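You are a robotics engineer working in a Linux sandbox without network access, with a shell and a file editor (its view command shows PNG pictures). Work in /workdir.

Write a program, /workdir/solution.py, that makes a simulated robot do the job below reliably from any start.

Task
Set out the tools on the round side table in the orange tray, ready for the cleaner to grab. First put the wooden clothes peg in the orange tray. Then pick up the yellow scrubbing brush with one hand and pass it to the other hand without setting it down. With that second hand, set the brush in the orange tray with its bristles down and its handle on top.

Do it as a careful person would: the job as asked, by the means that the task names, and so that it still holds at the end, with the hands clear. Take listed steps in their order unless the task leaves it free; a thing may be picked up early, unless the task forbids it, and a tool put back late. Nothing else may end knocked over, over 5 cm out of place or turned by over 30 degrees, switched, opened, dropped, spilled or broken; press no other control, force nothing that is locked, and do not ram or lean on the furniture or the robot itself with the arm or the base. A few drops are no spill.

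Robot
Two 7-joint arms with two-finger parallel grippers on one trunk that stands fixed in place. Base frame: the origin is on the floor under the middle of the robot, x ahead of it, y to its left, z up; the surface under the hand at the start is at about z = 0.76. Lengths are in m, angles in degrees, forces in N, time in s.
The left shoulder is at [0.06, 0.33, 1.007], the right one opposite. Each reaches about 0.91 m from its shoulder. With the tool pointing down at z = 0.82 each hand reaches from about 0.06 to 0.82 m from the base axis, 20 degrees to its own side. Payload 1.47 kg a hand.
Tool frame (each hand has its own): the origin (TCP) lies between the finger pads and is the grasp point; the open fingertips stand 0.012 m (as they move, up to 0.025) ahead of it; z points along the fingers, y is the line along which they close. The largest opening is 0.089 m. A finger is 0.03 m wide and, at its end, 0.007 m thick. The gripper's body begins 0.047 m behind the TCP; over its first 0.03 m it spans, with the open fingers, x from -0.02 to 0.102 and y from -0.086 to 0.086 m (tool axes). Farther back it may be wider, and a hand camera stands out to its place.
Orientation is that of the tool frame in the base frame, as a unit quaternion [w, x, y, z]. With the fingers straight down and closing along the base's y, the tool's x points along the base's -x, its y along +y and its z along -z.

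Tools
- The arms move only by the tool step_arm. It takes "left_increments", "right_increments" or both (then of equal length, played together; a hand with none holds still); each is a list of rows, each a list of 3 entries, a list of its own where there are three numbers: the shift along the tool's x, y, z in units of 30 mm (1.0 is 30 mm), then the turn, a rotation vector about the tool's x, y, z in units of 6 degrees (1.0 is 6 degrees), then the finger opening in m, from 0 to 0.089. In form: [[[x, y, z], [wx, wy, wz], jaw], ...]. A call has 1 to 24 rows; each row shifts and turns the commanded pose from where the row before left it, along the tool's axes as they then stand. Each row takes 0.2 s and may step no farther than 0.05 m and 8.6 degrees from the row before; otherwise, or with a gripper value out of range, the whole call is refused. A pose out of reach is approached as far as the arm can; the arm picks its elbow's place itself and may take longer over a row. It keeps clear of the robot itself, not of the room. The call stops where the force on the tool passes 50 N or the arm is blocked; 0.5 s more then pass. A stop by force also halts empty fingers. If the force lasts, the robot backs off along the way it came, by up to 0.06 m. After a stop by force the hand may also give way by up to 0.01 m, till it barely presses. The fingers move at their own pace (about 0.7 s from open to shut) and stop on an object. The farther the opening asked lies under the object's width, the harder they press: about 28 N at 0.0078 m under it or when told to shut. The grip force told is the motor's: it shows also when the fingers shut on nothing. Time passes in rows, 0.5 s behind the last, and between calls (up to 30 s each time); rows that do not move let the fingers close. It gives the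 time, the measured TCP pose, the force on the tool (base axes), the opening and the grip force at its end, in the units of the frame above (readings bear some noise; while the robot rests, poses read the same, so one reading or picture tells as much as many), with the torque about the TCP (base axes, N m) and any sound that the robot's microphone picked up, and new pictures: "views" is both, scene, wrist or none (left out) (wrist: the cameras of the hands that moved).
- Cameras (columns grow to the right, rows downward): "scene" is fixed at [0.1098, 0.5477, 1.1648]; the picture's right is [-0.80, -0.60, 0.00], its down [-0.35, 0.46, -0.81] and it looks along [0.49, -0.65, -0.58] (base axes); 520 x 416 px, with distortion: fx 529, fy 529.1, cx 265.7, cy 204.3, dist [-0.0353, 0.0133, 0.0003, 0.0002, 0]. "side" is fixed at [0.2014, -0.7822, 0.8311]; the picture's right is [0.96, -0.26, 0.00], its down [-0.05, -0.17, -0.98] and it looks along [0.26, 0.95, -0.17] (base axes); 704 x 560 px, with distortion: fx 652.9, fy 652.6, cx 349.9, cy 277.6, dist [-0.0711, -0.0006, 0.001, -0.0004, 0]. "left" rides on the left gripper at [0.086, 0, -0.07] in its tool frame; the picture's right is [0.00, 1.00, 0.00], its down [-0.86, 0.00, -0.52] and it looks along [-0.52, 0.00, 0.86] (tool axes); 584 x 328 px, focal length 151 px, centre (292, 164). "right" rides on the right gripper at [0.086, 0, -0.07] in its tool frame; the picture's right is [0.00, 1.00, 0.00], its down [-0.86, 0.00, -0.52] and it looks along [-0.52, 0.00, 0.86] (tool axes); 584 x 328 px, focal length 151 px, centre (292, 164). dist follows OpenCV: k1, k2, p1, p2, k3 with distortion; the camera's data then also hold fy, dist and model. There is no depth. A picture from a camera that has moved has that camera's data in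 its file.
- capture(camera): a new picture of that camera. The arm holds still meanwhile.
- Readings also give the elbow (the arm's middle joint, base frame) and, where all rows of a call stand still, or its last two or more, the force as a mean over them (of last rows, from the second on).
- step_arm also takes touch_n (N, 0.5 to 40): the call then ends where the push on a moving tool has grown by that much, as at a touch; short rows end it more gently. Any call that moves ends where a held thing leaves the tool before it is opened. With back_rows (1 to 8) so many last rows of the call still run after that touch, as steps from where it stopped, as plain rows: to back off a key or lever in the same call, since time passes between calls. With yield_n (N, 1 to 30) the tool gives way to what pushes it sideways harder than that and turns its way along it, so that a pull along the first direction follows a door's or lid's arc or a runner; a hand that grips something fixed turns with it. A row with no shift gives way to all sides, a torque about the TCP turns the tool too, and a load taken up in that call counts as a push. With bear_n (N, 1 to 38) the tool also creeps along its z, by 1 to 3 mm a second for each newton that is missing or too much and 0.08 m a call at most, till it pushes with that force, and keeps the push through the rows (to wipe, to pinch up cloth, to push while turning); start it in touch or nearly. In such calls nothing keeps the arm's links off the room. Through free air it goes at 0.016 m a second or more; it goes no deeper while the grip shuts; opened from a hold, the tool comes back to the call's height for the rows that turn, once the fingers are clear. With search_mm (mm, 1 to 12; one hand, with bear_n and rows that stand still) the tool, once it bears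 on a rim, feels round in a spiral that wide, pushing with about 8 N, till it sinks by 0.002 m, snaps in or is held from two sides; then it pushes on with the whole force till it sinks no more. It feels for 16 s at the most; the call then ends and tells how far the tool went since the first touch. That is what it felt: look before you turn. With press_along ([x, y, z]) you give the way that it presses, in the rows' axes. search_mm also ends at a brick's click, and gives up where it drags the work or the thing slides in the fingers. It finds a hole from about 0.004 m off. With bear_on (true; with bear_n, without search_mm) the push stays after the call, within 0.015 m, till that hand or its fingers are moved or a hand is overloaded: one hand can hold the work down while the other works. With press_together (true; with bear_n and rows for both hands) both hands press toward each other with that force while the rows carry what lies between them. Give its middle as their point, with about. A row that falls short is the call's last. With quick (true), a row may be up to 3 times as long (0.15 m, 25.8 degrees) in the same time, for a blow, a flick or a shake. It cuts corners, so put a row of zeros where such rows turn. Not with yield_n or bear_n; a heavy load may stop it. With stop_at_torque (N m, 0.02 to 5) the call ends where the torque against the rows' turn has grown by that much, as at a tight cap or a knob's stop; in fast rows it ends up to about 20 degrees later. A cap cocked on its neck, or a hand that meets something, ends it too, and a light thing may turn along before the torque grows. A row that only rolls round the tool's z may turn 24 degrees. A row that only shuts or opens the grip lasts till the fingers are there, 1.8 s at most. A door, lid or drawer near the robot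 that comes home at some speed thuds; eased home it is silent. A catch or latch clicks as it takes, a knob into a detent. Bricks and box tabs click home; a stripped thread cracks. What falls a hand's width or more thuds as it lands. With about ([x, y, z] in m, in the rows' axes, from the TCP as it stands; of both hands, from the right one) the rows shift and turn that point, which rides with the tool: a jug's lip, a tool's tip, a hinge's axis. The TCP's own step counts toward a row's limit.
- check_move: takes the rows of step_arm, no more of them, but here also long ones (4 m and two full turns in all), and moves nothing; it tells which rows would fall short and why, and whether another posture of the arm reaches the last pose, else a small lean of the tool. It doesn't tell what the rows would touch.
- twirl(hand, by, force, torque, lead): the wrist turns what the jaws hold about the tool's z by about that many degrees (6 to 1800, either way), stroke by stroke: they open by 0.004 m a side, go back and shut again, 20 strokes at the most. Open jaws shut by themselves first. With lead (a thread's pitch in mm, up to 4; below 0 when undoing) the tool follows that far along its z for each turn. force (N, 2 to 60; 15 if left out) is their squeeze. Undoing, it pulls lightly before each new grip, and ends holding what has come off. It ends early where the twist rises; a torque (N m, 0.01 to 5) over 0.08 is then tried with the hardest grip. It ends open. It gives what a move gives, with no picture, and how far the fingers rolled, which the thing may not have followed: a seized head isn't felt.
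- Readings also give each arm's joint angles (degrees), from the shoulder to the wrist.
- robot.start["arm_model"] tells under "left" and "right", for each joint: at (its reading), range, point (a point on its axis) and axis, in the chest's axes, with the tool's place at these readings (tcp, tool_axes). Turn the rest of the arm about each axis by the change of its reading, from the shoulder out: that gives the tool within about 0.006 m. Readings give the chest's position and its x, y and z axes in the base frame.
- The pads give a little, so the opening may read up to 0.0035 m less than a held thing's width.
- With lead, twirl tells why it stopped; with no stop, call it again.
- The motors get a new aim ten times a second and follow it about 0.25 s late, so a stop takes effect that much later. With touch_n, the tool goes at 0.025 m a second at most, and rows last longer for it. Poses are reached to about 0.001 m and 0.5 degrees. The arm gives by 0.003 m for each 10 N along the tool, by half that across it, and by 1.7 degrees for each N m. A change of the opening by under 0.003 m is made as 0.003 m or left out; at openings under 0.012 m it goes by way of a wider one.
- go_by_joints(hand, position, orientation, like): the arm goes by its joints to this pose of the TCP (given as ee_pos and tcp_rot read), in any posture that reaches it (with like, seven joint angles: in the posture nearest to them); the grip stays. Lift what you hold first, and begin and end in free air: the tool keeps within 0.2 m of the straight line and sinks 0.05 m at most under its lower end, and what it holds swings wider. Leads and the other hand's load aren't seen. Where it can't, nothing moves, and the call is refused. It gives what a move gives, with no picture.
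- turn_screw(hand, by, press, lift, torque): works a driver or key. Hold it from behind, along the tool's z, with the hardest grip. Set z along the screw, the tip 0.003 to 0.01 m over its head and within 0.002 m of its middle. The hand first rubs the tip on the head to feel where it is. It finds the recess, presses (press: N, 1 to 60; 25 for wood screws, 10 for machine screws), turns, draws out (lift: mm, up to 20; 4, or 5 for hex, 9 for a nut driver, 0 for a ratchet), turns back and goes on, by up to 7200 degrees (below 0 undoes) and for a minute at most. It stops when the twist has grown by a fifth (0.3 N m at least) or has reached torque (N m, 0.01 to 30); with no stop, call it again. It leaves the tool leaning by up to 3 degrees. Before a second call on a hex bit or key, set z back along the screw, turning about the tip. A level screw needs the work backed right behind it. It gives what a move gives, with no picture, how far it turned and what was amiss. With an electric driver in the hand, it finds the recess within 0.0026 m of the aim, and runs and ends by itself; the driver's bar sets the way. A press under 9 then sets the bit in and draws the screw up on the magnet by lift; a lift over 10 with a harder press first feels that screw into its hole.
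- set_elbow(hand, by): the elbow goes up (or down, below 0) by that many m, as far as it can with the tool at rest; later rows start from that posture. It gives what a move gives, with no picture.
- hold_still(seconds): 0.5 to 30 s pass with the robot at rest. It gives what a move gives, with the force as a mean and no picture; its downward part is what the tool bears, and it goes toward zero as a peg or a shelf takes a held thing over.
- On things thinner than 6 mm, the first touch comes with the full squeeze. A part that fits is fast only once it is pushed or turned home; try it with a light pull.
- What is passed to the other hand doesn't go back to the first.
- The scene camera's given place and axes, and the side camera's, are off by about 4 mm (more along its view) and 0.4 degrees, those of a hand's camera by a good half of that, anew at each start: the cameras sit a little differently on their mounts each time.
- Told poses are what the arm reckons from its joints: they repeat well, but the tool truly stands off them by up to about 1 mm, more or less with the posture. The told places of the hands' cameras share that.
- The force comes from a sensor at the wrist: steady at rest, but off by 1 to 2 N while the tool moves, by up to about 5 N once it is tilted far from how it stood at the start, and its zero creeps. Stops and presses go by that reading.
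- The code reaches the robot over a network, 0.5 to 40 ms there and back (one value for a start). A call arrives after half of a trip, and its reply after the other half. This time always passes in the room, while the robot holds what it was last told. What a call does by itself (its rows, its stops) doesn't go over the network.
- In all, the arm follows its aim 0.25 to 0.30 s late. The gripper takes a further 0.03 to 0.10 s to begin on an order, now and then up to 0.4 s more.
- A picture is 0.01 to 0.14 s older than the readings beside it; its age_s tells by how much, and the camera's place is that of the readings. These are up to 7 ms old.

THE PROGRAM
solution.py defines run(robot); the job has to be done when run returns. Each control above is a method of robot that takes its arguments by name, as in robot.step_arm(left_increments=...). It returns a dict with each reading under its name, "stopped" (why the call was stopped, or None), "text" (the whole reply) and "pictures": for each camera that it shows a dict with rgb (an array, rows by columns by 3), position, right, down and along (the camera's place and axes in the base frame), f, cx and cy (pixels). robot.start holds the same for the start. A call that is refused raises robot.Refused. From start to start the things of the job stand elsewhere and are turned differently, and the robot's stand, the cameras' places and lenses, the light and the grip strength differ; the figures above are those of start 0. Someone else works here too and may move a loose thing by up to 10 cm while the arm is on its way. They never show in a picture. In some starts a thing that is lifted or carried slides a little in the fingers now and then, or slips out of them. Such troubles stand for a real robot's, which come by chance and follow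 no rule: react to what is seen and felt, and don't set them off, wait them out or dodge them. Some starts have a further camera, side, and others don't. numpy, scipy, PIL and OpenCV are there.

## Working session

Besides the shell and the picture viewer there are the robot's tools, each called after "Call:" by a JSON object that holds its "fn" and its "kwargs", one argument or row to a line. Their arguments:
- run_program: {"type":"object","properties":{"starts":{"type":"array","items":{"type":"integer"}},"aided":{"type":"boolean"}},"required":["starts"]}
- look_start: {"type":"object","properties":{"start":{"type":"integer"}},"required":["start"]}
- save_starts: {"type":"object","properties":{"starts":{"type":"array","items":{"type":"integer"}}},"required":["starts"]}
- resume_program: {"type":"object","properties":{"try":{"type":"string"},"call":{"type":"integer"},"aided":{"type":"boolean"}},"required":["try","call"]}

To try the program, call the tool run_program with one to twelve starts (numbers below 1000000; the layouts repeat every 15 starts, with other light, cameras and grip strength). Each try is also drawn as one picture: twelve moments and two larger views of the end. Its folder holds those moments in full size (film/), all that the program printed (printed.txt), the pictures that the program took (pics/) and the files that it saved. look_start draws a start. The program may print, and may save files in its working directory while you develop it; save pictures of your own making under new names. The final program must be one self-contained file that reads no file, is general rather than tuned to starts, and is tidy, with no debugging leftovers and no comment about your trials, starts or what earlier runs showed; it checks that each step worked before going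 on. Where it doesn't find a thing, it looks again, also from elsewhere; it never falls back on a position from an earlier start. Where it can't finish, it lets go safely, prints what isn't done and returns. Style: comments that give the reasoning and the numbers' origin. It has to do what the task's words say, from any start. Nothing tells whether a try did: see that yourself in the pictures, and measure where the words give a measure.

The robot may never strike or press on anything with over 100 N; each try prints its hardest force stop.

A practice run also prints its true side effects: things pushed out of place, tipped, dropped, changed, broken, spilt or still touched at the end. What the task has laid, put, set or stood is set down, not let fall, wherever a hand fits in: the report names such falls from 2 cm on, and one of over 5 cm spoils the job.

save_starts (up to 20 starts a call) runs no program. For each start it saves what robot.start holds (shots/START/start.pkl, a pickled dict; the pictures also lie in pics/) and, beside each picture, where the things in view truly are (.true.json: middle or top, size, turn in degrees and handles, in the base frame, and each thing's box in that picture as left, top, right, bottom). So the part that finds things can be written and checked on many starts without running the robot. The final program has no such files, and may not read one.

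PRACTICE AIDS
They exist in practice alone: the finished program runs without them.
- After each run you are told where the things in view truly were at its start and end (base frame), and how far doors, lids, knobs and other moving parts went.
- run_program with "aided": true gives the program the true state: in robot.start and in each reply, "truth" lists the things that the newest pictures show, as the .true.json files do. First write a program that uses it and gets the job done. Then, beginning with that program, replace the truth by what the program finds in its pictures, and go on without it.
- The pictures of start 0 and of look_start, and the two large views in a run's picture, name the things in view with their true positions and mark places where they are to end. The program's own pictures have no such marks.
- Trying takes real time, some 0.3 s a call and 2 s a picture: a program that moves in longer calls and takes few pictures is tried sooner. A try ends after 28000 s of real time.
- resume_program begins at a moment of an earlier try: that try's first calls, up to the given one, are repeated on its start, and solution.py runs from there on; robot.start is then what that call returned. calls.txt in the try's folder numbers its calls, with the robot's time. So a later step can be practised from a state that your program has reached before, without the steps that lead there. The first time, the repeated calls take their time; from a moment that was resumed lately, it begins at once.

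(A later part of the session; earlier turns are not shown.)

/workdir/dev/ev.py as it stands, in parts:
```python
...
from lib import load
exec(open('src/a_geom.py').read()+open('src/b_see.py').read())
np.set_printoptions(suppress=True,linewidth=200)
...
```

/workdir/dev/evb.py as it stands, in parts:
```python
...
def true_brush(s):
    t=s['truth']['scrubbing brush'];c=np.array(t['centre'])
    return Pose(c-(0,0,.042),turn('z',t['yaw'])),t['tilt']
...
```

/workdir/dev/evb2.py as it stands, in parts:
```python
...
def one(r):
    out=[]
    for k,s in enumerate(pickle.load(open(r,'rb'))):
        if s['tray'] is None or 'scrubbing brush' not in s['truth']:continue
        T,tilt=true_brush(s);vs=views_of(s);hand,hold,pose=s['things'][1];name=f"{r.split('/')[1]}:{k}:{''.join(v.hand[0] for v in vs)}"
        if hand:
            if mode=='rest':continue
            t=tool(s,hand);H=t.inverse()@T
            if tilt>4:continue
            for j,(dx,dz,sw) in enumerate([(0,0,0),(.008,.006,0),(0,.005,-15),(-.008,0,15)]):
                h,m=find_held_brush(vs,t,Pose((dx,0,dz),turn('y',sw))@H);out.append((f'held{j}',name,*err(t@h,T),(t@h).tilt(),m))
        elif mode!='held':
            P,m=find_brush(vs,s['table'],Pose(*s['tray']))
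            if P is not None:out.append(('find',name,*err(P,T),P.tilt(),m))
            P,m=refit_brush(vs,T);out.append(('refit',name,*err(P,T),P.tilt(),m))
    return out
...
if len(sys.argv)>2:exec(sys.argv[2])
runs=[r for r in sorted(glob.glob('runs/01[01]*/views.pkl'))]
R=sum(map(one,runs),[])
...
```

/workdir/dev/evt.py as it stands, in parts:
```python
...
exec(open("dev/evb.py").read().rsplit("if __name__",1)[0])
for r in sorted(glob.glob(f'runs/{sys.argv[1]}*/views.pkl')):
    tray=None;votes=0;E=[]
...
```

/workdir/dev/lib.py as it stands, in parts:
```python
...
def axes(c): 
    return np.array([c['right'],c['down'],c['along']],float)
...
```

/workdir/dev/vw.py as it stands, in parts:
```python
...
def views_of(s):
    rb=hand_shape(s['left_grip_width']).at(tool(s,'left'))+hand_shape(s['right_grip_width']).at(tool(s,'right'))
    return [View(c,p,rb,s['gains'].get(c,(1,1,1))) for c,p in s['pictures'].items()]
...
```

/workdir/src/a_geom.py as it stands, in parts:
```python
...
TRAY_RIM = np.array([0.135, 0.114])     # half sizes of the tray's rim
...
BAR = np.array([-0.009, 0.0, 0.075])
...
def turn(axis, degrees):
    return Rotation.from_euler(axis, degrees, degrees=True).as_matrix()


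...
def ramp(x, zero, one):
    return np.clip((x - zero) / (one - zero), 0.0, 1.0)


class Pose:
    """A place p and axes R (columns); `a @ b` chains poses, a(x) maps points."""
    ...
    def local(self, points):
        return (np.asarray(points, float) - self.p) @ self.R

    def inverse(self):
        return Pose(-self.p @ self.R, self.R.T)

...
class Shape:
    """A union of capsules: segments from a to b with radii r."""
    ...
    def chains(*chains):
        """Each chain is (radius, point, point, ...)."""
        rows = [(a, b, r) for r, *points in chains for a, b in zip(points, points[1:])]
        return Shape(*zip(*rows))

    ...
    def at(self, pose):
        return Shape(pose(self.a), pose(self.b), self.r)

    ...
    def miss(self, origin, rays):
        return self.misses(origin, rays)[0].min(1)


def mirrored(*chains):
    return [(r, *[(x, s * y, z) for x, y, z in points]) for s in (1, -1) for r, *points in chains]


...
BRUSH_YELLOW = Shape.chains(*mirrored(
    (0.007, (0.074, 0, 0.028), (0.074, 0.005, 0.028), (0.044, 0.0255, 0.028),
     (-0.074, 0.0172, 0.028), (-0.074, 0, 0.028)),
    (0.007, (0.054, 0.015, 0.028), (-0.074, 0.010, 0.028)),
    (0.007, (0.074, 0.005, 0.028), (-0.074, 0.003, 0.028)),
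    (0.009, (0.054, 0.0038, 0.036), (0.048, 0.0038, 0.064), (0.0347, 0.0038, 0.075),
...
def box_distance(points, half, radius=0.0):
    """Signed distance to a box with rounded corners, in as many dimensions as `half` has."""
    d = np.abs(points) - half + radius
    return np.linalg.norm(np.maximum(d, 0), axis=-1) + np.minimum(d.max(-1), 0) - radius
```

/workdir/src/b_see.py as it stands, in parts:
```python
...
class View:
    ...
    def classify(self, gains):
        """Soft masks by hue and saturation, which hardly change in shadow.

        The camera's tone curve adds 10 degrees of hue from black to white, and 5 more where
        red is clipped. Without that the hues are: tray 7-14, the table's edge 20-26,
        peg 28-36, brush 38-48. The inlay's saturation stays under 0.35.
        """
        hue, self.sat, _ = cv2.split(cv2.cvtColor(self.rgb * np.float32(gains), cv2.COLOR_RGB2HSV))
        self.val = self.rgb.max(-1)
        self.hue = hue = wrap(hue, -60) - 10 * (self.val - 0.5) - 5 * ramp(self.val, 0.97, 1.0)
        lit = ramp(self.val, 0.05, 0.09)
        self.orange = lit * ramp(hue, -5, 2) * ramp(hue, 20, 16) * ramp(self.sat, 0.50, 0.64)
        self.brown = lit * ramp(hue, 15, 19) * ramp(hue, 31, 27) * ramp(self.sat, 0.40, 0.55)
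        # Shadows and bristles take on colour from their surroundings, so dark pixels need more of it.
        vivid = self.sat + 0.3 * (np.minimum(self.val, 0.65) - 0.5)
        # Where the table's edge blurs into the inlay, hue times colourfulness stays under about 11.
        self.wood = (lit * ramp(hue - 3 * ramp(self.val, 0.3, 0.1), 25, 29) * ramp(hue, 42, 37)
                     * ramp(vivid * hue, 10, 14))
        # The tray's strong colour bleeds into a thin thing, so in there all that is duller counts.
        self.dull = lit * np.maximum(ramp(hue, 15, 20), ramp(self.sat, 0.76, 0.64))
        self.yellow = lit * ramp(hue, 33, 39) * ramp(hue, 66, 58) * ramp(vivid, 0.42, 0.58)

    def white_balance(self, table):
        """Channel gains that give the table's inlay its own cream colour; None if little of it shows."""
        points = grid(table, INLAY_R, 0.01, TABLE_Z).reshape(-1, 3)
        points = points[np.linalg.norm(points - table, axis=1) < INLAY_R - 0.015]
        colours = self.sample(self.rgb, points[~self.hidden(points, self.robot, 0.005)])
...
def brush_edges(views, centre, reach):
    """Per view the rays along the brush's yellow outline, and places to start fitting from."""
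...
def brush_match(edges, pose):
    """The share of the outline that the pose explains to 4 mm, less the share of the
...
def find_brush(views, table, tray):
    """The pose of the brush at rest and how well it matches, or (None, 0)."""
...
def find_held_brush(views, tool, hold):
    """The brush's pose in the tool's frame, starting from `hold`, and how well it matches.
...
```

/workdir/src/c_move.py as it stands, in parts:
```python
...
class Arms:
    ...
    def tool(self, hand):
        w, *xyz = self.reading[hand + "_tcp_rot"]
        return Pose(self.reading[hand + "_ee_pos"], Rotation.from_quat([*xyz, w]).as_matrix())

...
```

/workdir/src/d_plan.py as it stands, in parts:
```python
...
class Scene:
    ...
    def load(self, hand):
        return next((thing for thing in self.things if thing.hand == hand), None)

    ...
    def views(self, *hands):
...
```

Call:
{"fn": "run_program", "kwargs": {
  "starts": [100,101,102,103,104,105,106,107,108,109,110,111],
  "aided": true
}}

```text
start 100: the program ran to its end; ended at 107 s after 93 calls; force stops 0; side effects: none; picture: runs/013_start100/film.png
truly, at the start (base frame, m): clothes peg middle [0.394, -0.046, 0.526], turned -169.0 degrees; orange tray top [0.594, 0.099, 0.524], turned -57.0 degrees; scrubbing brush middle [0.488, -0.123, 0.563], turned 173.0 degrees; clear spray bottle trigger middle [0.69, 0.04, 0.675], turned to -0.0 degrees (shut 0.0, open 20.0); spray head middle [0.699, 0.055, 0.621], turned 62.0 degrees; spray bottle middle [0.703, 0.063, 0.596], turned 62.0 degrees; plastic tray middle [0.594, 0.099, 0.543], turned -57.0 degrees; round side table middle [0.607, -0.032, 0.261], turned -45.0 degrees
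truly, at the end (base frame, m): clothes peg middle [0.608, 0.157, 0.529], turned 138.0 degrees; orange tray top [0.594, 0.099, 0.524], turned -57.0 degrees; scrubbing brush middle [0.573, 0.084, 0.566], turned -57.0 degrees; spray head middle [0.699, 0.055, 0.621], turned 62.0 degrees; clear spray bottle trigger middle [0.69, 0.04, 0.675], turned to -0.0 degrees (shut 0.0, open 20.0); plastic tray middle [0.594, 0.099, 0.543], turned -57.0 degrees; spray bottle middle [0.703, 0.063, 0.596], turned 62.0 degrees
truly, parts that move: clear spray bottle trigger turns from 0 (shut) to 20 (open) degrees: -0 at the start, -0 to -0 on the way, -0 at the end; floor bin lid turns from 0 (shut) to 98 (open) degrees: -0 at the start, -0 to -0 on the way, -0 at the end
Done.

start 101: the program ran to its end; ended at 98 s after 90 calls; force stops 0; side effects: none; picture: runs/013_start101/film.png
truly, at the start (base frame, m): clothes peg middle [0.516, -0.059, 0.526], turned -155.0 degrees; orange tray top [0.664, 0.1, 0.524], turned -57.0 degrees; scrubbing brush middle [0.527, -0.152, 0.563], turned -144.0 degrees; spray head middle [0.769, 0.056, 0.621], turned 62.0 degrees; clear spray bottle trigger middle [0.76, 0.04, 0.675], turned to -0.0 degrees (shut 0.0, open 20.0); plastic tray middle [0.664, 0.1, 0.543], turned -57.0 degrees; spray bottle middle [0.773, 0.064, 0.596], turned 62.0 degrees; round side table middle [0.677, -0.032, 0.261], turned -45.0 degrees
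truly, at the end (base frame, m): clothes peg middle [0.684, 0.17, 0.529], turned 154.0 degrees; orange tray top [0.664, 0.1, 0.524], turned -57.0 degrees; scrubbing brush middle [0.64, 0.092, 0.566], turned -57.0 degrees; plastic tray middle [0.664, 0.1, 0.543], turned -57.0 degrees; spray head middle [0.769, 0.056, 0.621], turned 62.0 degrees; clear spray bottle trigger middle [0.76, 0.04, 0.675], turned to -0.0 degrees (shut 0.0, open 20.0)
truly, parts that move: clear spray bottle trigger turns from 0 (shut) to 20 (open) degrees: -0 at the start, -0 to -0 on the way, -0 at the end; floor bin lid turns from 0 (shut) to 98 (open) degrees: -0 at the start, -0 to -0 on the way, -0 at the end
Done.

start 102: the program ran to its end; ended at 117 s after 94 calls; force stops 0; side effects: none; picture: runs/013_start102/film.png
truly, at the start (base frame, m): clothes peg middle [0.382, 0.019, 0.526], turned 103.0 degrees; orange tray top [0.588, 0.176, 0.524], turned -57.0 degrees; scrubbing brush middle [0.479, -0.107, 0.563], turned 65.0 degrees; clear spray bottle trigger middle [0.685, 0.116, 0.675], turned to -0.0 degrees (shut 0.0, open 20.0); spray head middle [0.693, 0.132, 0.621], turned 62.0 degrees; round side table middle [0.601, 0.044, 0.261], turned -45.0 degrees; plastic tray middle [0.588, 0.176, 0.543], turned -57.0 degrees; spray bottle middle [0.697, 0.139, 0.596], turned 62.0 degrees
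truly, at the end (base frame, m): clothes peg middle [0.594, 0.241, 0.529], turned 93.0 degrees; orange tray top [0.588, 0.176, 0.524], turned -57.0 degrees; scrubbing brush middle [0.567, 0.158, 0.566], turned -57.0 degrees; spray head middle [0.693, 0.132, 0.621], turned 62.0 degrees; clear spray bottle trigger middle [0.685, 0.116, 0.675], turned to -0.0 degrees (shut 0.0, open 20.0); plastic tray middle [0.588, 0.176, 0.543], turned -57.0 degrees; spray bottle middle [0.697, 0.139, 0.596], turned 62.0 degrees
truly, parts that move: clear spray bottle trigger turns from 0 (shut) to 20 (open) degrees: -0 at the start, -0 to -0 on the way, -0 at the end; floor bin lid turns from 0 (shut) to 98 (open) degrees: -0 at the start, -0 to -0 on the way, -0 at the end
Done.

start 103: the program ran to its end; ended at 108 s after 93 calls; force stops 0; side effects: none; picture: runs/013_start103/film.png
truly, at the start (base frame, m): clothes peg middle [0.515, -0.01, 0.526], turned 144.0 degrees; orange tray top [0.631, 0.133, 0.524], turned -57.0 degrees; scrubbing brush middle [0.515, -0.118, 0.563], turned -45.0 degrees; clear spray bottle trigger middle [0.727, 0.074, 0.675], turned to -0.0 degrees (shut 0.0, open 20.0); spray head middle [0.736, 0.089, 0.621], turned 62.0 degrees; plastic tray middle [0.631, 0.133, 0.543], turned -57.0 degrees; spray bottle middle [0.74, 0.097, 0.596], turned 62.0 degrees; round side table middle [0.643, 0.002, 0.261], turned -45.0 degrees
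truly, at the end (base frame, m): clothes peg middle [0.653, 0.197, 0.529], turned 153.0 degrees; orange tray top [0.631, 0.133, 0.524], turned -57.0 degrees; scrubbing brush middle [0.607, 0.117, 0.566], turned 123.0 degrees; spray head middle [0.736, 0.089, 0.621], turned 62.0 degrees; plastic tray middle [0.631, 0.133, 0.543], turned -57.0 degrees; clear spray bottle trigger middle [0.727, 0.074, 0.675], turned to -0.0 degrees (shut 0.0, open 20.0); spray bottle middle [0.74, 0.097, 0.596], turned 62.0 degrees
truly, parts that move: clear spray bottle trigger turns from 0 (shut) to 20 (open) degrees: -0 at the start, -0 to -0 on the way, -0 at the end; floor bin lid turns from 0 (shut) to 98 (open) degrees: -0 at the start, -0 to -0 on the way, -0 at the end
Done.

start 104: the program ran to its end; ended at 122 s after 99 calls; force stops 0; side effects: none; picture: runs/013_start104/film.png
truly, at the start (base frame, m): clothes peg middle [0.47, -0.068, 0.526], turned -159.0 degrees; orange tray top [0.629, 0.135, 0.524], turned -57.0 degrees; scrubbing brush middle [0.551, -0.137, 0.563], turned -113.0 degrees; spray head middle [0.734, 0.091, 0.621], turned 62.0 degrees; clear spray bottle trigger middle [0.726, 0.075, 0.675], turned to -0.0 degrees (shut 0.0, open 20.0); plastic tray middle [0.629, 0.135, 0.543], turned -57.0 degrees; spray bottle middle [0.738, 0.098, 0.596], turned 62.0 degrees; round side table middle [0.642, 0.003, 0.261], turned -45.0 degrees
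truly, at the end (base frame, m): clothes peg middle [0.641, 0.194, 0.529], turned 138.0 degrees; orange tray top [0.629, 0.135, 0.524], turned -57.0 degrees; scrubbing brush middle [0.601, 0.125, 0.566], turned 123.0 degrees; spray head middle [0.734, 0.091, 0.621], turned 62.0 degrees; plastic tray middle [0.629, 0.135, 0.543], turned -57.0 degrees; clear spray bottle trigger middle [0.726, 0.075, 0.675], turned to -0.0 degrees (shut 0.0, open 20.0); spray bottle middle [0.738, 0.098, 0.596], turned 62.0 degrees
truly, parts that move: clear spray bottle trigger turns from 0 (shut) to 20 (open) degrees: -0 at the start, -0 to -0 on the way, -0 at the end; floor bin lid turns from 0 (shut) to 98 (open) degrees: -0 at the start, -0 to -0 on the way, -0 at the end
Setback: the brush isn't seen where it was.
Done.

start 105: the program ran to its end; ended at 105 s after 90 calls; force stops 0; side effects: none; picture: runs/013_start105/film.png
truly, at the start (base frame, m): clothes peg middle [0.372, -0.044, 0.526], turned -107.0 degrees; orange tray top [0.59, 0.103, 0.524], turned -57.0 degrees; scrubbing brush middle [0.519, -0.139, 0.563], turned 158.0 degrees; spray head middle [0.695, 0.06, 0.621], turned 62.0 degrees; clear spray bottle trigger middle [0.686, 0.044, 0.675], turned to -0.0 degrees (shut 0.0, open 20.0); plastic tray middle [0.59, 0.103, 0.543], turned -57.0 degrees; spray bottle middle [0.699, 0.067, 0.596], turned 62.0 degrees; round side table middle [0.602, -0.028, 0.261], turned -45.0 degrees
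truly, at the end (base frame, m): clothes peg middle [0.6, 0.175, 0.529], turned -86.0 degrees; orange tray top [0.59, 0.103, 0.524], turned -57.0 degrees; scrubbing brush middle [0.564, 0.094, 0.566], turned -58.0 degrees; spray head middle [0.695, 0.06, 0.621], turned 62.0 degrees; clear spray bottle trigger middle [0.686, 0.044, 0.675], turned to -0.0 degrees (shut 0.0, open 20.0); plastic tray middle [0.59, 0.103, 0.543], turned -57.0 degrees; spray bottle middle [0.699, 0.067, 0.596], turned 62.0 degrees
truly, parts that move: clear spray bottle trigger turns from 0 (shut) to 20 (open) degrees: -0 at the start, -0 to -0 on the way, -0 at the end; floor bin lid turns from 0 (shut) to 98 (open) degrees: -0 at the start, -0 to -0 on the way, -0 at the end
Done.

start 106: the program ran to its end; ended at 112 s after 97 calls; force stops 0; side effects: none; picture: runs/013_start106/film.png
truly, at the start (base frame, m): clothes peg middle [0.424, 0.013, 0.526], turned 140.0 degrees; orange tray top [0.658, 0.176, 0.524], turned -57.0 degrees; scrubbing brush middle [0.546, -0.106, 0.563], turned -87.0 degrees; clear spray bottle trigger middle [0.755, 0.117, 0.675], turned to -0.0 degrees (shut 0.0, open 20.0); spray head middle [0.763, 0.132, 0.621], turned 62.0 degrees; round side table middle [0.671, 0.045, 0.261], turned -45.0 degrees; plastic tray middle [0.658, 0.176, 0.543], turned -57.0 degrees; spray bottle middle [0.767, 0.14, 0.596], turned 62.0 degrees
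truly, at the end (base frame, m): clothes peg middle [0.672, 0.238, 0.529], turned 153.0 degrees; orange tray top [0.658, 0.176, 0.524], turned -57.0 degrees; scrubbing brush middle [0.632, 0.171, 0.566], turned 124.0 degrees; plastic tray middle [0.658, 0.176, 0.543], turned -57.0 degrees; spray head middle [0.763, 0.132, 0.621], turned 62.0 degrees; clear spray bottle trigger middle [0.755, 0.116, 0.675], turned to -0.0 degrees (shut 0.0, open 20.0); spray bottle middle [0.767, 0.14, 0.596], turned 62.0 degrees
truly, parts that move: clear spray bottle trigger turns from 0 (shut) to 20 (open) degrees: -0 at the start, -0 to -0 on the way, -0 at the end; floor bin lid turns from 0 (shut) to 98 (open) degrees: -0 at the start, -0 to -0 on the way, -0 at the end
Done.

start 107: the program ran to its end; ended at 108 s after 90 calls; force stops 0; side effects: none; picture: runs/013_start107/film.png
truly, at the start (base frame, m): clothes peg middle [0.559, -0.085, 0.526], turned -39.0 degrees; orange tray top [0.626, 0.137, 0.524], turned -57.0 degrees; scrubbing brush middle [0.51, -0.114, 0.563], turned -45.0 degrees; plastic tray middle [0.626, 0.137, 0.543], turned -57.0 degrees; spray head middle [0.731, 0.094, 0.621], turned 62.0 degrees; clear spray bottle trigger middle [0.723, 0.078, 0.675], turned to -0.0 degrees (shut 0.0, open 20.0); spray bottle middle [0.735, 0.101, 0.596], turned 62.0 degrees; round side table middle [0.639, 0.006, 0.261], turned -45.0 degrees
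truly, at the end (base frame, m): clothes peg middle [0.633, 0.198, 0.529], turned -42.0 degrees; orange tray top [0.626, 0.137, 0.524], turned -57.0 degrees; scrubbing brush middle [0.598, 0.126, 0.566], turned 123.0 degrees; spray head middle [0.731, 0.094, 0.621], turned 62.0 degrees; plastic tray middle [0.626, 0.137, 0.543], turned -57.0 degrees; clear spray bottle trigger middle [0.723, 0.078, 0.675], turned to -0.0 degrees (shut 0.0, open 20.0); spray bottle middle [0.735, 0.101, 0.596], turned 62.0 degrees
truly, parts that move: clear spray bottle trigger turns from 0 (shut) to 20 (open) degrees: -0 at the start, -0 to -0 on the way, -0 at the end; floor bin lid turns from 0 (shut) to 98 (open) degrees: -0 at the start, -0 to -0 on the way, -0 at the end
Done.

start 108: the program ran to its end; ended at 113 s after 93 calls; force stops 0; side effects: none; picture: runs/013_start108/film.png
truly, at the start (base frame, m): clothes peg middle [0.429, 0.042, 0.526], turned -94.0 degrees; orange tray top [0.589, 0.175, 0.524], turned -57.0 degrees; scrubbing brush middle [0.481, -0.064, 0.563], turned 42.0 degrees; plastic tray middle [0.589, 0.175, 0.543], turned -57.0 degrees; spray head middle [0.694, 0.131, 0.621], turned 62.0 degrees; clear spray bottle trigger middle [0.685, 0.115, 0.675], turned to -0.0 degrees (shut 0.0, open 20.0); spray bottle middle [0.698, 0.139, 0.596], turned 62.0 degrees; round side table middle [0.602, 0.043, 0.261], turned -45.0 degrees; floor bin lid middle [0.372, 0.416, 0.331], turned to -0.0 degrees (shut 0.0, open 98.0)
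truly, at the end (base frame, m): clothes peg middle [0.598, 0.24, 0.529], turned -86.0 degrees; orange tray top [0.589, 0.175, 0.524], turned -57.0 degrees; scrubbing brush middle [0.565, 0.16, 0.566], turned 124.0 degrees; spray head middle [0.694, 0.131, 0.621], turned 62.0 degrees; clear spray bottle trigger middle [0.685, 0.115, 0.675], turned to -0.0 degrees (shut 0.0, open 20.0); plastic tray middle [0.589, 0.175, 0.543], turned -57.0 degrees; spray bottle middle [0.698, 0.139, 0.596], turned 62.0 degrees
truly, parts that move: clear spray bottle trigger turns from 0 (shut) to 20 (open) degrees: -0 at the start, -0 to -0 on the way, -0 at the end; floor bin lid turns from 0 (shut) to 98 (open) degrees: -0 at the start, -0 to -0 on the way, -0 at the end
Done.

start 109: the program ran to its end; ended at 102 s after 91 calls; force stops 0; side effects: none; picture: runs/013_start109/film.png
truly, at the start (base frame, m): clothes peg middle [0.441, -0.02, 0.526], turned -134.0 degrees; orange tray top [0.597, 0.096, 0.524], turned -57.0 degrees; scrubbing brush middle [0.469, -0.137, 0.563], turned 19.0 degrees; spray head middle [0.702, 0.052, 0.621], turned 62.0 degrees; clear spray bottle trigger middle [0.694, 0.036, 0.675], turned to -0.0 degrees (shut 0.0, open 20.0); spray bottle middle [0.706, 0.059, 0.596], turned 62.0 degrees; plastic tray middle [0.597, 0.096, 0.543], turned -57.0 degrees; round side table middle [0.61, -0.036, 0.261], turned -45.0 degrees
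truly, at the end (base frame, m): clothes peg middle [0.612, 0.162, 0.529], turned -86.0 degrees; orange tray top [0.6, 0.098, 0.524], turned -56.0 degrees; scrubbing brush middle [0.58, 0.083, 0.566], turned 124.0 degrees; spray head middle [0.705, 0.055, 0.621], turned 62.0 degrees; plastic tray middle [0.6, 0.098, 0.543], turned -56.0 degrees; clear spray bottle trigger middle [0.697, 0.039, 0.675], turned to -0.0 degrees (shut 0.0, open 20.0); spray bottle middle [0.709, 0.062, 0.596], turned 62.0 degrees
truly, parts that move: clear spray bottle trigger turns from 0 (shut) to 20 (open) degrees: -0 at the start, -0 to -0 on the way, -0 at the end; floor bin lid turns from 0 (shut) to 98 (open) degrees: -0 at the start, -0 to -0 on the way, -0 at the end
Done.

start 110: the program ran to its end; ended at 104 s after 90 calls; force stops 0; side effects: none; picture: runs/013_start110/film.png
truly, at the start (base frame, m): clothes peg middle [0.466, -0.023, 0.526], turned -44.0 degrees; orange tray top [0.566, 0.128, 0.524], turned -57.0 degrees; scrubbing brush middle [0.368, -0.063, 0.563], turned -53.0 degrees; spray head middle [0.671, 0.084, 0.621], turned 62.0 degrees; clear spray bottle trigger middle [0.662, 0.068, 0.675], turned to -0.0 degrees (shut 0.0, open 20.0); spray bottle middle [0.675, 0.091, 0.596], turned 62.0 degrees; plastic tray middle [0.566, 0.128, 0.543], turned -57.0 degrees; round side table middle [0.578, -0.004, 0.261], turned -45.0 degrees
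truly, at the end (base frame, m): clothes peg middle [0.574, 0.189, 0.529], turned -41.0 degrees; orange tray top [0.566, 0.128, 0.524], turned -57.0 degrees; scrubbing brush middle [0.541, 0.114, 0.566], turned 124.0 degrees; spray head middle [0.671, 0.084, 0.621], turned 62.0 degrees; clear spray bottle trigger middle [0.662, 0.068, 0.675], turned to -0.0 degrees (shut 0.0, open 20.0); plastic tray middle [0.566, 0.128, 0.543], turned -57.0 degrees; spray bottle middle [0.675, 0.091, 0.596], turned 62.0 degrees
truly, parts that move: clear spray bottle trigger turns from 0 (shut) to 20 (open) degrees: -0 at the start, -0 to -0 on the way, -0 at the end; floor bin lid turns from 0 (shut) to 98 (open) degrees: -0 at the start, -0 to -0 on the way, -0 at the end
Done.

start 111: the program ran to its end; ended at 145 s after 111 calls; force stops 0; side effects: none; picture: runs/013_start111/film.png
truly, at the start (base frame, m): clothes peg middle [0.499, -0.087, 0.526], turned -53.0 degrees; orange tray top [0.565, 0.128, 0.524], turned -57.0 degrees; scrubbing brush middle [0.359, -0.029, 0.563], turned 136.0 degrees; clear spray bottle trigger middle [0.661, 0.069, 0.675], turned to -0.0 degrees (shut 0.0, open 20.0); spray head middle [0.67, 0.084, 0.621], turned 62.0 degrees; spray bottle middle [0.674, 0.092, 0.596], turned 62.0 degrees; plastic tray middle [0.565, 0.128, 0.543], turned -57.0 degrees; round side table middle [0.578, -0.003, 0.261], turned -45.0 degrees
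truly, at the end (base frame, m): clothes peg middle [0.579, 0.192, 0.529], turned -70.0 degrees; orange tray top [0.565, 0.128, 0.524], turned -57.0 degrees; scrubbing brush middle [0.538, 0.11, 0.566], turned -58.0 degrees; spray head middle [0.67, 0.084, 0.621], turned 62.0 degrees; clear spray bottle trigger middle [0.661, 0.069, 0.675], turned to -0.0 degrees (shut 0.0, open 20.0); plastic tray middle [0.565, 0.128, 0.543], turned -57.0 degrees; spray bottle middle [0.674, 0.092, 0.596], turned 62.0 degrees
truly, parts that move: clear spray bottle trigger turns from 0 (shut) to 20 (open) degrees: -0 at the start, -0 to -0 on the way, -0 at the end; floor bin lid turns from 0 (shut) to 98 (open) degrees: -0 at the start, -0 to -0 on the way, -0 at the end
Setback: the left hand met something on its way in.
Done.
```

```bash
cd /workdir && python3 dev/summ.py 013 | cut -c1-500; grep -B22 -A3 SETBACK runs/013_start111/log.txt | grep -v -E "find_tray|find_peg|view" | cut -c1-200; python3 - <<'E'
import pickle,numpy as np
for r in('013_start109',):
    S=pickle.load(open(f'runs/{r}/views.pkl','rb'))
    print([(k,round(s['t']),(np.array(s['truth']['plastic tray']['centre'][:2])*1000).round().tolist()) for k,s in enumerate(S) if k==0 or s['truth']['plastic tray']['centre']!=S[k-1]['truth']['plastic tray']['centre']])
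E
```

```text
013_start100 106.9 peg:14mm,y7,t0/0,s0.54@50.9
013_start101 97.8 peg:15mm,y5,t0/0,s0.55@44.4
013_start102 117.3 
013_start103 108.4 peg:12mm,y6,t0/0,s0.49@51.0
013_start104 122.3 low _brush -0.7@53.7 [53.7 the brush isn't seen where it was] low _brush 0.14@59.0 peg:11mm,y-5,t0/0,s0.53@103.4 brush:7mm,y10,t0/0,s0.61@117.9
013_start105 105.0 tray err[-3, 8, -22] y1 t0/0 brush:8mm,y5,t0/0,s0.79@99.7
013_start106 112.3 chk@28.4 chk@28.4 chk@28.4 chk@33.4 peg:9mm,y-0,t0/0,s0.52@65.9
013_start107 108.1 room4@pickp peg:7mm,y10,t0/0,s0.46@61.9
013_start108 113.2 
013_start109 101.8 held_brush:10mm,y1,t8/1,s0.88@77.9
013_start110 103.9 peg:1mm,y-8,t0/0,s0.64@43.6 peg:17mm,y-2,t0/0,s0.53@85.3
013_start111 145.1 [31.6 the left hand met something on its way in] peg:15mm,y-5,t0/0,s0.54@125.7 brush:13mm,y174,t0/0,s0.76@140.0
  12.4 pick left peg
  17.3   #9 l 13 [437, -4, 721] y180 l0 w 88.7 F [0, 0, 0] [-10, 49, 54, 116, -58, 46, -101] e 1.17 
  17.3   dock l c0.0 [436, -4, 721] y180 l0 jaw 0.089 room 106 cpu0.1
  17.3     refit_brush lr err[-2, -2, 0] y-1 t0/0 m0.95
  23.2   #13 l 24 [470, -56, 648] y307 l20 w 88.7 F [0, 0, 0] [22, 50, 12, 111, -69, 2, 45] e 1.16 
  24.0   #14 l 1 [481, -67, 637] y307 l20 w 88.7 F [0, 0, 0] [21, 54, 15, 107, -66, 4, 41] e 1.14 
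  24.0   dock l c1.7 [499, -91, 552] y307 l20 jaw 0.04 room 12 cpu0.2
  24.0     refit_brush l err[-30, 31, 0] y3 t0/0 m0.23
  25.1   #17 l 1 [485, -65, 637] y307 l20 w 88.7 F [0, 0, 1] [20, 54, 16, 107, -66, 5, 40] e 1.14 
  25.1   dock l c1.0 [505, -90, 552] y307 l20 jaw 0.04 room 12 cpu0.2
  26.2   #18 l 1 [486, -65, 637] y307 l20 w 40.5 F [0, 0, 0] [20, 54, 16, 107, -66, 5, 40] e 1.14 
  28.9   #19 l 11 [497, -78, 590] y307 l20 w 40.5 F [1, 0, 0] [23, 64, 13, 97, -68, 4, 42] e 1.09 
  30.3   #21 l 9 [498, -81, 585] y307 l20 w 40.5 F [0, 0, 1] [23, 65, 13, 96, -68, 4, 41] e 1.09 stopped in row 3 (left hand): the force on the tool changed by as much as was asked; the commanded pose
  31.6   #22 l 3 [486, -64, 636] y307 l20 w 40.5 F [0, 0, 0] [20, 54, 15, 107, -67, 4, 41] e 1.14 
  31.6 SETBACK the left hand met something on its way in
  31.6 pick left peg
  37.0   #24 l 24 [438, -4, 720] y186 l1 w 40.5 F [1, 0, 0] [-10, 49, 53, 117, -58, 44, -95] e 1.18 
  37.8   #25 l 1 [435, -5, 721] y180 l0 w 40.5 F [0, 0, 0] [-10, 49, 54, 116, -58, 46, -100] e 1.17 
[(0, 4, [597.0, 96.0]), (16, 82, [600.0, 98.0])]
```

```bash
cd /workdir && sed -n '/pass_brush/,$p' runs/013_start109/log.txt | grep -v -E "find_peg" | cut -c1-170 | head -48
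```

```text
  57.2 pass_brush
  57.2   view 12
  57.2     find_tray lr err[-2, 2, -22] y0 t0/0
  57.2     find_held_brush lr err[-1, 0, -1] y-0 t1/0 m0.86 was err[-4, -1, 0] y-0 t0/0
  60.3   #57 r 6 [449, -134, 638] y235 l14 w 25.5 F [0, 0, -2] [0, 43, 11, 128, -85, -4, -143] e 1.19 
  60.3   dock r c0.0 [449, -135, 638] y235 l14 jaw 0.025 room 31 cpu0.2
  61.5   #58 l 1 [450, 290, 839] y165 l0 w 60.0 F [0, 0, 0] [-90, 23, 95, 142, -32, 46, -165] e 1.28 
  61.5   view 13
  61.5     find_tray lr err[-2, 1, -22] y0 t0/0
  61.5     find_held_brush lr err[-1, -1, 0] y0 t0/1 m0.73 was err[-1, -1, -1] y0 t0/1
  66.2   #62 l 15 [527, -24, 688] y236 l55 w 60.0 F [-3, 0, -1] [-16, 78, 51, 83, 0, 54, -112] e 1.03 
  66.2   dock l c0.0 [483, -85, 637] y235 l55 jaw 0.06 room 15 cpu0.1
  66.2   view 14
  66.2     find_tray lr None
  66.2     find_held_brush lr err[1, -2, 0] y-1 t2/1 m0.79 was err[-1, -1, 0] y0 t0/1
  67.3   #66 l 1 [525, -26, 691] y234 l53 w 60.0 F [-3, 0, -1] [-16, 76, 51, 85, -2, 53, -112] e 1.04 
  67.3   dock l c0.0 [485, -86, 638] y234 l53 jaw 0.06 room 15 cpu0.1
  71.5   #67 l 18 [485, -87, 637] y234 l53 w 60.0 F [-3, -1, -1] [-8, 83, 49, 83, -2, 45, -112] e 1.01 
  72.8   #68 l 1 [485, -87, 637] y234 l53 w 26.0 F [-5, 0, 0] [-8, 83, 50, 84, -2, 44, -112] e 1.01 
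  74.0   #69 r 1 [449, -134, 638] y235 l14 w 59.5 F [0, 0, 0] [0, 43, 11, 129, -84, -3, -143] e 1.19 
  75.5   #71 r 4 [438, -154, 726] y235 l14 w 59.5 F [0, 0, 0] [-32, 30, 43, 143, -62, 10, -169] e 1.24 
  75.5   dock r c0.0 [438, -153, 726] y235 l14 jaw 0.059 room 41 cpu0.2
  75.5 put_in_tray brush
  77.9   #73 r 8 [450, -290, 840] y205 l0 w 59.5 F [0, 0, 0] [-87, 37, 94, 140, -47, 54, -164] e 1.24 
  77.9   dock r c0.0 [450, -290, 840] y205 l0 jaw 0.059 room 51 cpu0.1
  77.9   view 15
  77.9     find_tray lr None
  77.9     find_held_brush lr err[-4, -6, 10] y1 t8/1 m0.88 was err[0, -2, -1] y-1 t2/1
  82.0   #77 l 15 [559, 105, 654] y302 l45 w 26.0 F [-2, -1, -1] [-35, 72, 50, 127, 8, -23, -86] e 1.06 
  82.0   dock l c1.1 [560, 106, 593] y302 l45 jaw 0.046 room 20 cpu0.3
  82.0   view 16
  82.0     find_tray lr err[1, 0, -22] y1 t0/0
  82.0     find_held_brush lr err[0, 2, 5] y1 t5/2 m0.89 was err[3, -5, 17] y1 t0/2
  83.5   #81 l 1 [568, 103, 663] y305 l50 w 26.0 F [-1, -2, -2] [-39, 77, 53, 126, 5, -24, -86] e 1.04 
  83.5   dock l c0.0 [568, 102, 604] y305 l50 jaw 0.046 room 24 cpu0.3
  88.1   #82 l 24 [568, 103, 610] y305 l50 w 26.0 F [-1, -2, -1] [-37, 86, 50, 120, 0, -24, -87] e 0.99 stopped in row 20 (left hand): the force on the tool changed by as
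  89.5   #83 l 9 [569, 102, 609] y305 l50 w 26.0 F [-1, -2, 0] [-37, 86, 50, 120, -1, -24, -87] e 0.99 stopped in row 4 (left hand): the force on the tool changed by as m
  90.6   #84 l 1 [569, 103, 609] y305 l50 w 46.0 F [-1, -2, 0] [-37, 86, 50, 120, -1, -24, -87] e 0.99 
  91.8   #85 l 3 [567, 102, 664] y305 l50 w 46.0 F [-2, -2, 0] [-38, 76, 52, 126, 3, -23, -83] e 1.04 
  96.8   #87 l 22 [464, -39, 721] y180 l0 w 46.0 F [0, 0, 0] [29, 38, 14, 109, -15, 34, -128] e 1.21 
  96.8   dock l c0.0 [464, -40, 721] y180 l0 jaw 0.046 room 122 cpu0.1
  96.8   view 17
  96.8     find_tray lr err[-1, -2, -22] y0 t0/0
  96.8     refit_brush lr err[1, -3, 0] y0 t0/0 m0.85
 101.8   #91 l 15 [448, 289, 840] y165 l0 w 46.5 F [0, 0, 0] [-86, 48, 95, 139, -57, 62, -147] e 1.21 
 101.8   dock l c0.0 [450, 290, 840] y165 l0 jaw 0.046 room 128 cpu0.1
```

```bash
cd /workdir && export OMP_NUM_THREADS=1 && cat > dev/evh.py <<'E'
import sys;sys.path.insert(0,'dev')
exec(open("dev/evb.py").read().rsplit("if __name__",1)[0])
# distribution of the mean outline gap at the true pose, by distance and state
rows=[]
for r in sorted(glob.glob('runs/01[123]*/views.pkl')):
    for k,s in enumerate(pickle.load(open(r,'rb'))):
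        T,tilt=true_brush(s)
        if tilt>1:continue
        vs=views_of(s);e,_=brush_edges(vs,T((0,0,.05)),.15)
        for v,rays in e:
            g=BRUSH_YELLOW.at(T).miss(v.origin,rays);d=np.linalg.norm(T((0,0,.05))-v.origin)
            g=g[abs(g)<.008]
            if len(g)>20:rows.append((d,np.median(g)*1e3,np.median(abs(g-np.median(g)))*1e3,box_distance(Pose(*s['tray']).local(T.p)[:2],TRAY_RIM)<0 if s['tray'] else 0))
A=np.array(rows,float)
for tr in(0,1):
  for lo,hi in((0,.13),(.13,.18),(.18,.25),(.25,.35),(.35,.45),(.45,.7)):
    B=A[(A[:,0]>lo)&(A[:,0]<=hi)&(A[:,3]==tr)]
    if len(B):print(tr,lo,hi,len(B),np.percentile(B[:,1],[5,25,50,75,95]).round(1),'spread',np.median(B[:,2]).round(1))
E
python3 dev/evh.py
```

```text
0 0 0.13 42 [-3.3 -2.3 -1.7 -0.8  0.4] spread 1.5
0 0.13 0.18 137 [-3.  -1.3 -0.6 -0.2  0.7] spread 1.2
0 0.18 0.25 119 [-2.7 -1.1 -0.5  0.1  1. ] spread 1.4
0 0.25 0.35 77 [-2.  -0.5 -0.1  0.7  1.4] spread 1.5
0 0.35 0.45 176 [-2.2 -1.1 -0.3  0.1  1. ] spread 1.7
0 0.45 0.7 114 [-2.3 -0.8  0.1  0.9  2.1] spread 2.0
1 0.13 0.18 2 [0.1 0.1 0.2 0.2 0.2] spread 1.9
1 0.18 0.25 10 [-3.7 -2.8 -2.2 -1.7 -1.3] spread 1.6
1 0.25 0.35 40 [-4.8 -4.5 -4.  -3.5 -2.8] spread 1.3
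1 0.45 0.7 55 [-5.7 -5.  -4.6 -4.3 -3.6] spread 1.2
```

```bash
cd /workdir && export OMP_NUM_THREADS=1 && python3 - <<'E'
s=open('src/b_see.py').read()
a='''        self.yellow = lit * ramp(hue, 33, 39) * ramp(hue, 66, 58) * ramp(vivid, 0.42, 0.58)
'''
assert a in s
s=s.replace(a,'''        yellow = lit * ramp(hue, 33, 39) * ramp(hue, 66, 58) * ramp(vivid, 0.42, 0.58)
        # Where yellow blurs into orange, the edge lies halfway between their hues.
        around = np.ones((7, 7), np.uint8)
        fringe = cv2.dilate(yellow, around) * cv2.dilate(self.orange, around) * ramp(hue, 21, 29) * ramp(self.sat, 0.4, 0.55)
        self.yellow = np.maximum(yellow, lit * fringe)
''')
open('src/b_see.py','w').write(s)
E
python3 dev/evh.py | tail -4
cat > dev/fitshape2.py <<'E'
import sys;sys.path.insert(0,'dev')
exec(open("dev/evb.py").read().rsplit("if __name__",1)[0])
D=[];cams={};rests={}
for r in sorted(glob.glob('runs/01[23]*/views.pkl')):
    for k,s in enumerate(pickle.load(open(r,'rb'))):
        T,tilt=true_brush(s)
        if s['things'][1][0] or tilt:continue
        vs=views_of(s);e,_=brush_edges(vs,T((0,0,.05)),.15)
        for v,rays in e:
            d=np.linalg.norm(T((0,0,.05))-v.origin)
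            if d>.3 or (abs(BRUSH_YELLOW.at(T).miss(v.origin,rays))<.005).mean()<.8:continue
            D.append((T.local(v.origin),rays[::2]@T.R,v.axes@T.R,d))
print(len(D))
def model(p):
    r,h,nx,ny,sx,sy,tx,ty,R,w,f0,f1,f1z,f2,z,b2,b1,b1z,b0,mx,my,h2=p/1e3
    return Shape.chains(*mirrored((r,(nx,0,h),(nx,ny,h),(mx,my,h),(sx,sy,h),(tx,ty,h),(tx,0,h)),(r,(.05,.015,h),(tx,.009,h)),(r,(nx,.003,h),(tx,.002,h)),
      (r,(nx-.004,0,h2),(sx,sy-.004,h2),(tx+.003,ty-.004,h2),(tx+.003,0,h2)),
      (R,(f0,w,.036),(f1,w,f1z),(f2,w,z),(b2,w,z),(b1,w,b1z),(b0,w,.036))))
p0=np.array([7,28,74,5,44,25.5,-74,17.2,9,3.8,54,48,64,34.7,75,-52.8,-65.2,66,-66.3,59,15.2,28.])
off=np.zeros((len(D),2))
def res(p):
    m=model(p);return np.concatenate([m.miss(o+f@ax[:2],r) for (o,r,ax,d),f in zip(D,off)])*1e3
p=p0.copy()
for it in range(4):
    m=model(p)
    for i,(o,r,ax,d) in enumerate(D):
        off[i]=least_squares(lambda f:np.r_[m.miss(o+f@ax[:2]/1e3,r)*1e3,f*.3],off[i]*1e3,loss='cauchy').x/1e3
    print(it,np.percentile(abs(res(p)),[50,75,90]).round(2),off.std(0).round(4))
    if it<3:p=least_squares(lambda q:np.r_[res(q),(q-p0)*.5],p,loss='cauchy',max_nfev=6,diff_step=1e-3).x
print(p.round(1).tolist())
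E
time python3 dev/fitshape2.py
```

```text
1 0.13 0.18 2 [1.5 1.5 1.5 1.5 1.5] spread 1.9
1 0.18 0.25 10 [-2.  -0.9 -0.2  0.1  0.3] spread 1.7
1 0.25 0.35 40 [-3.3 -2.6 -2.1 -1.4 -0.7] spread 1.4
1 0.45 0.7 55 [-4.2 -3.3 -2.3 -1.4  0.3] spread 1.7
167
0 [0.72 1.43 2.35] [0.002  0.0018]
1 [0.61 1.23 2.19] [0.002  0.0018]
2 [0.6  1.2  2.17] [0.002  0.0018]
3 [0.6  1.2  2.18] [0.002  0.0019]
[9.3, 28.0, 72.0, 2.6, 39.2, 22.5, -72.1, 14.2, 8.4, 4.0, 57.3, 47.4, 65.0, 34.9, 75.8, -55.8, -65.8, 65.4, -68.5, 51.4, 18.9, 29.1]
real	0m12.937s
user	0m11.190s
sys	0m0.645s
```

```bash
cd /workdir && export OMP_NUM_THREADS=1 && cat > dev/evh2.py <<'E'
import sys;sys.path.insert(0,'dev')
exec(open("dev/evb.py").read().rsplit("if __name__",1)[0])
D=[]
for r in sorted(glob.glob('runs/01[123]*/views.pkl')):
    for k,s in enumerate(pickle.load(open(r,'rb'))):
        T,tilt=true_brush(s);hand=s['things'][1][0]
        if hand and tilt<=2:D.append((views_of(s),tool(s,hand),T,hand))
print(len(D))
for lim,fr in((.004,1),(.002,1),(.003,.6),(.003,0)):
    def centred(g):return g-fr*np.clip(g,-lim,.001).mean()
    for pert in((0,0,0),(.008,.006,0),(0,.004,12)):
        E=[]
        for vs,t,T,hand in D[::2]:
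            H=Pose((pert[0],0,pert[1]),turn('y',pert[2]))@t.inverse()@T
            h,m=find_held_brush(vs,t,H);P=t@h;ends=[(-.07,0,0),(.07,0,0)]
            e,_=brush_edges(vs,T((0,0,.05)),.15)
            E.append([1e3*abs(P(ends)-T(ends))[:,2].max(),1e3*abs(T.local(P(BAR))-BAR)[0],100*(m-brush_match(e,t@H))])
        print(lim,fr,pert,*[np.percentile(E,q,axis=0).round().astype(int) for q in(10,50,90,100)])
E
time python3 dev/evh2.py
```

```text
94
0.004 1 (0, 0, 0) [1 0 1] [3 2 5] [ 6  3 15] [12  4 20]
0.004 1 (0.008, 0.006, 0) [ 1  1 14] [ 4  2 27] [ 8  5 46] [12  9 55]
0.004 1 (0, 0.004, 12) [ 2  0 11] [ 5  1 29] [11  3 43] [16  7 47]
0.002 1 (0, 0, 0) [1 0 0] [3 2 5] [ 6  3 15] [ 9  4 20]
0.002 1 (0.008, 0.006, 0) [ 1  1 15] [ 4  2 29] [ 8  5 52] [10  8 57]
0.002 1 (0, 0.004, 12) [ 1  0 15] [ 4  1 30] [11  3 49] [15  8 53]
0.003 0.6 (0, 0, 0) [1 1 0] [3 1 4] [ 6  3 14] [ 8  4 22]
0.003 0.6 (0.008, 0.006, 0) [ 1  1 15] [ 4  2 29] [ 7  4 51] [ 9  7 53]
0.003 0.6 (0, 0.004, 12) [ 1  0 15] [ 5  1 31] [10  4 49] [15  8 53]
0.003 0 (0, 0, 0) [1 0 0] [3 1 3] [ 6  3 14] [ 8  5 22]
0.003 0 (0.008, 0.006, 0) [ 1  1 13] [ 4  2 31] [ 7  4 53] [11  7 55]
0.003 0 (0, 0.004, 12) [ 1  0 22] [ 5  2 38] [14  5 55] [22  6 61]
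real	0m41.662s
user	0m37.189s
sys	0m2.942s
```

```bash
cd /workdir && export OMP_NUM_THREADS=1 && sed -i "s#runs/01\[01\]\*#runs/01[13]*#" dev/evb2.py && python3 - <<'E'
s=open('dev/evb2.py').read()
s=s.replace("P,m=find_brush(vs,s['table'],Pose(*s['tray']))","P,m=find_brush(vs,s['table'],Pose(*s['tray'])) if len(vs)==2 else (None,0)")
open('dev/evb2.py','w').write(s)
E
python3 dev/evb2.py rest | cut -c1-700;  python3 dev/evb2.py rest "centred=lambda g:g-.7*np.clip(g,-.003,.001).mean()" | cut -c1-700
```

```text
find 173 seen 173 p50/p90/max [2 2 0 1 0] [4 4 0 2 0] [ 26   6   0 180   0] match [0.71 0.85 0.93]
   start11:22:lr [-19, -2, 0, -2, 0] 0.65; start11:26:lr [-26, 0, 0, -180, 0] 0.84; start11:31:lr [-21, 2, 0, 175, 0] 0.83; start11:32:lr [-16, 0, 0, -1, 0] 0.68; start11:33:lr [-15, 0, 0, -1, 0] 0.70; start4:20:lr [-8, -3, 0, -1, 0] 0.97; start101:17:lr [-16, 0, 0, -3, 0] 0.69
refit 329 seen 322 p50/p90/max [1 1 0 1 0] [4 4 0 2 0] [ 7 10  0  6  0] match [0.75 0.9  0.96]
   start1:4:l [0, 0, 0, 0, 0] 0.00; start11:4:l [0, 0, 0, 0, 0] 0.00; start14:11:r [-6, 1, 0, -1, 0] 0.52; start6:4:l [0, 0, 0, 0, 0] 0.00; start9:4:l [0, 0, 0, 0, 0] 0.00; start102:4:l [0, 0, 0, 0, 0] 0.00; start106:4:l [0, 0, 0, 0, 0] 0.00; start111:7:l [-3, -10, 0, 1, 0] 0.99
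find 173 seen 169 p50/p90/max [2 2 0 1 0] [4 4 0 2 0] [8 6 0 6 0] match [0.68 0.84 0.94]
   start11:22:lr [-19, -1, 0, 174, 0] 0.57; start11:32:lr [-17, 0, 0, 173, 0] 0.59; start11:33:lr [-17, 0, 0, 175, 0] 0.59; start101:17:lr [-16, 1, 0, -2, 0] 0.57; start111:8:lr [-2, 3, 0, 6, 0] 0.80
refit 329 seen 321 p50/p90/max [1 2 0 1 0] [4 4 0 2 0] [7 8 0 5 0] match [0.7  0.88 0.96]
   start1:4:l [0, 0, 0, 0, 0] 0.00; start11:4:l [0, 0, 0, 0, 0] 0.00; start14:11:r [-4, 2, 0, 1, 0] 0.43; start6:4:l [0, 0, 0, 0, 0] 0.00; start9:4:l [0, 0, 0, 0, 0] 0.00; start102:4:l [0, 0, 0, 0, 0] 0.00; start106:4:l [0, 0, 0, 0, 0] 0.00; start111:7:l [-1, -7, 0, 2, 0] 0.59
```

```bash
cd /workdir && export OMP_NUM_THREADS=1 && python3 dev/evb.py 011_start11:26:l 013_start101:17:l 013_start111:20:l 013_start104:19:l
```

```text
(no output)
```

View /workdir/dev/m1.png

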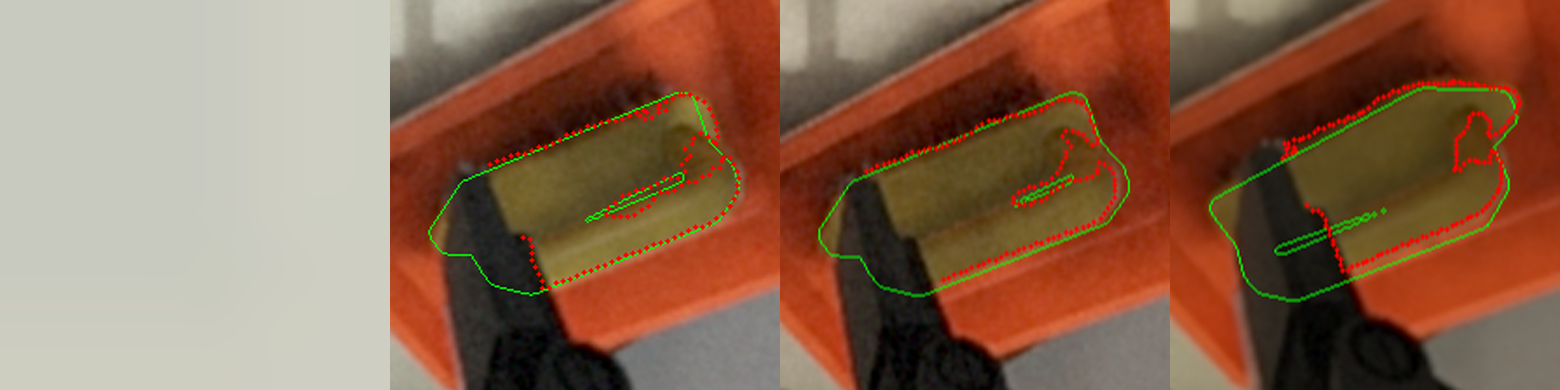

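```bash
cd /workdir && export OMP_NUM_THREADS=1 && cat > dev/slides.py <<'E'
import sys;sys.path.insert(0,'dev')
exec(open("dev/evb.py").read().rsplit("if __name__",1)[0])
for r in sorted(glob.glob(f'runs/{sys.argv[1]}*/views.pkl')):
    S=pickle.load(open(r,'rb'));out=[]
    for j,n in enumerate(('clothes peg','scrubbing brush')):
        last=None
        for k,s in enumerate(S):
            hand,hold,pose=s['things'][j];t=s['truth'].get(n)
            if t is None:continue
            c=np.array(t['centre'])
            cur=(hand,tool(s,hand).local(c) if hand else c,t['tilt'],c)
            if last and last[0]==hand and (not hand or (c!=last[3]).any()):
                d=(cur[1]-last[1])*1e3
                if np.linalg.norm(d)>4.5:out.append(f"{n[-5:]}@{s['t']:.0f} {hand} {d.round().astype(int).tolist()} t{cur[2]}")
            last=cur
    for n in('plastic tray','spray bottle'):
        C=[s['truth'][n]['centre'] for s in S if n in s['truth']];d=np.linalg.norm(np.subtract(C[-1],C[0]))*1e3
        if d>1.5:out.append(f"{n} {d:.0f}mm")
    if out:print(r[5:-10],'; '.join(out))
E
python3 dev/slides.py 01
```

```text
011_start5 brush@84 left [-6, -2, 4] t5
011_start6 brush@18 None [50, 35, 0] t0
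011_start7 brush@52 None [30, -49, 0] t0
012_start1 brush@62 None [55, 5, 0] t0
012_start93 brush@93 left [-7, 0, 5] t4
013_start100 brush@88 left [-10, -1, 3] t11
013_start104 brush@54 None [-50, 12, 0] t0; brush@103 left [-4, -1, 3] t3
013_start106 brush@95 left [-4, 0, 3] t1
013_start107 brush@15 None [-57, 47, 0] t0
013_start109 brush@82 left [-4, -1, 8] t2; plastic tray 4mm; spray bottle 4mm
013_start111 brush@24 None [55, -41, 0] t0; brush@104 right [4, 0, 18] t4
```

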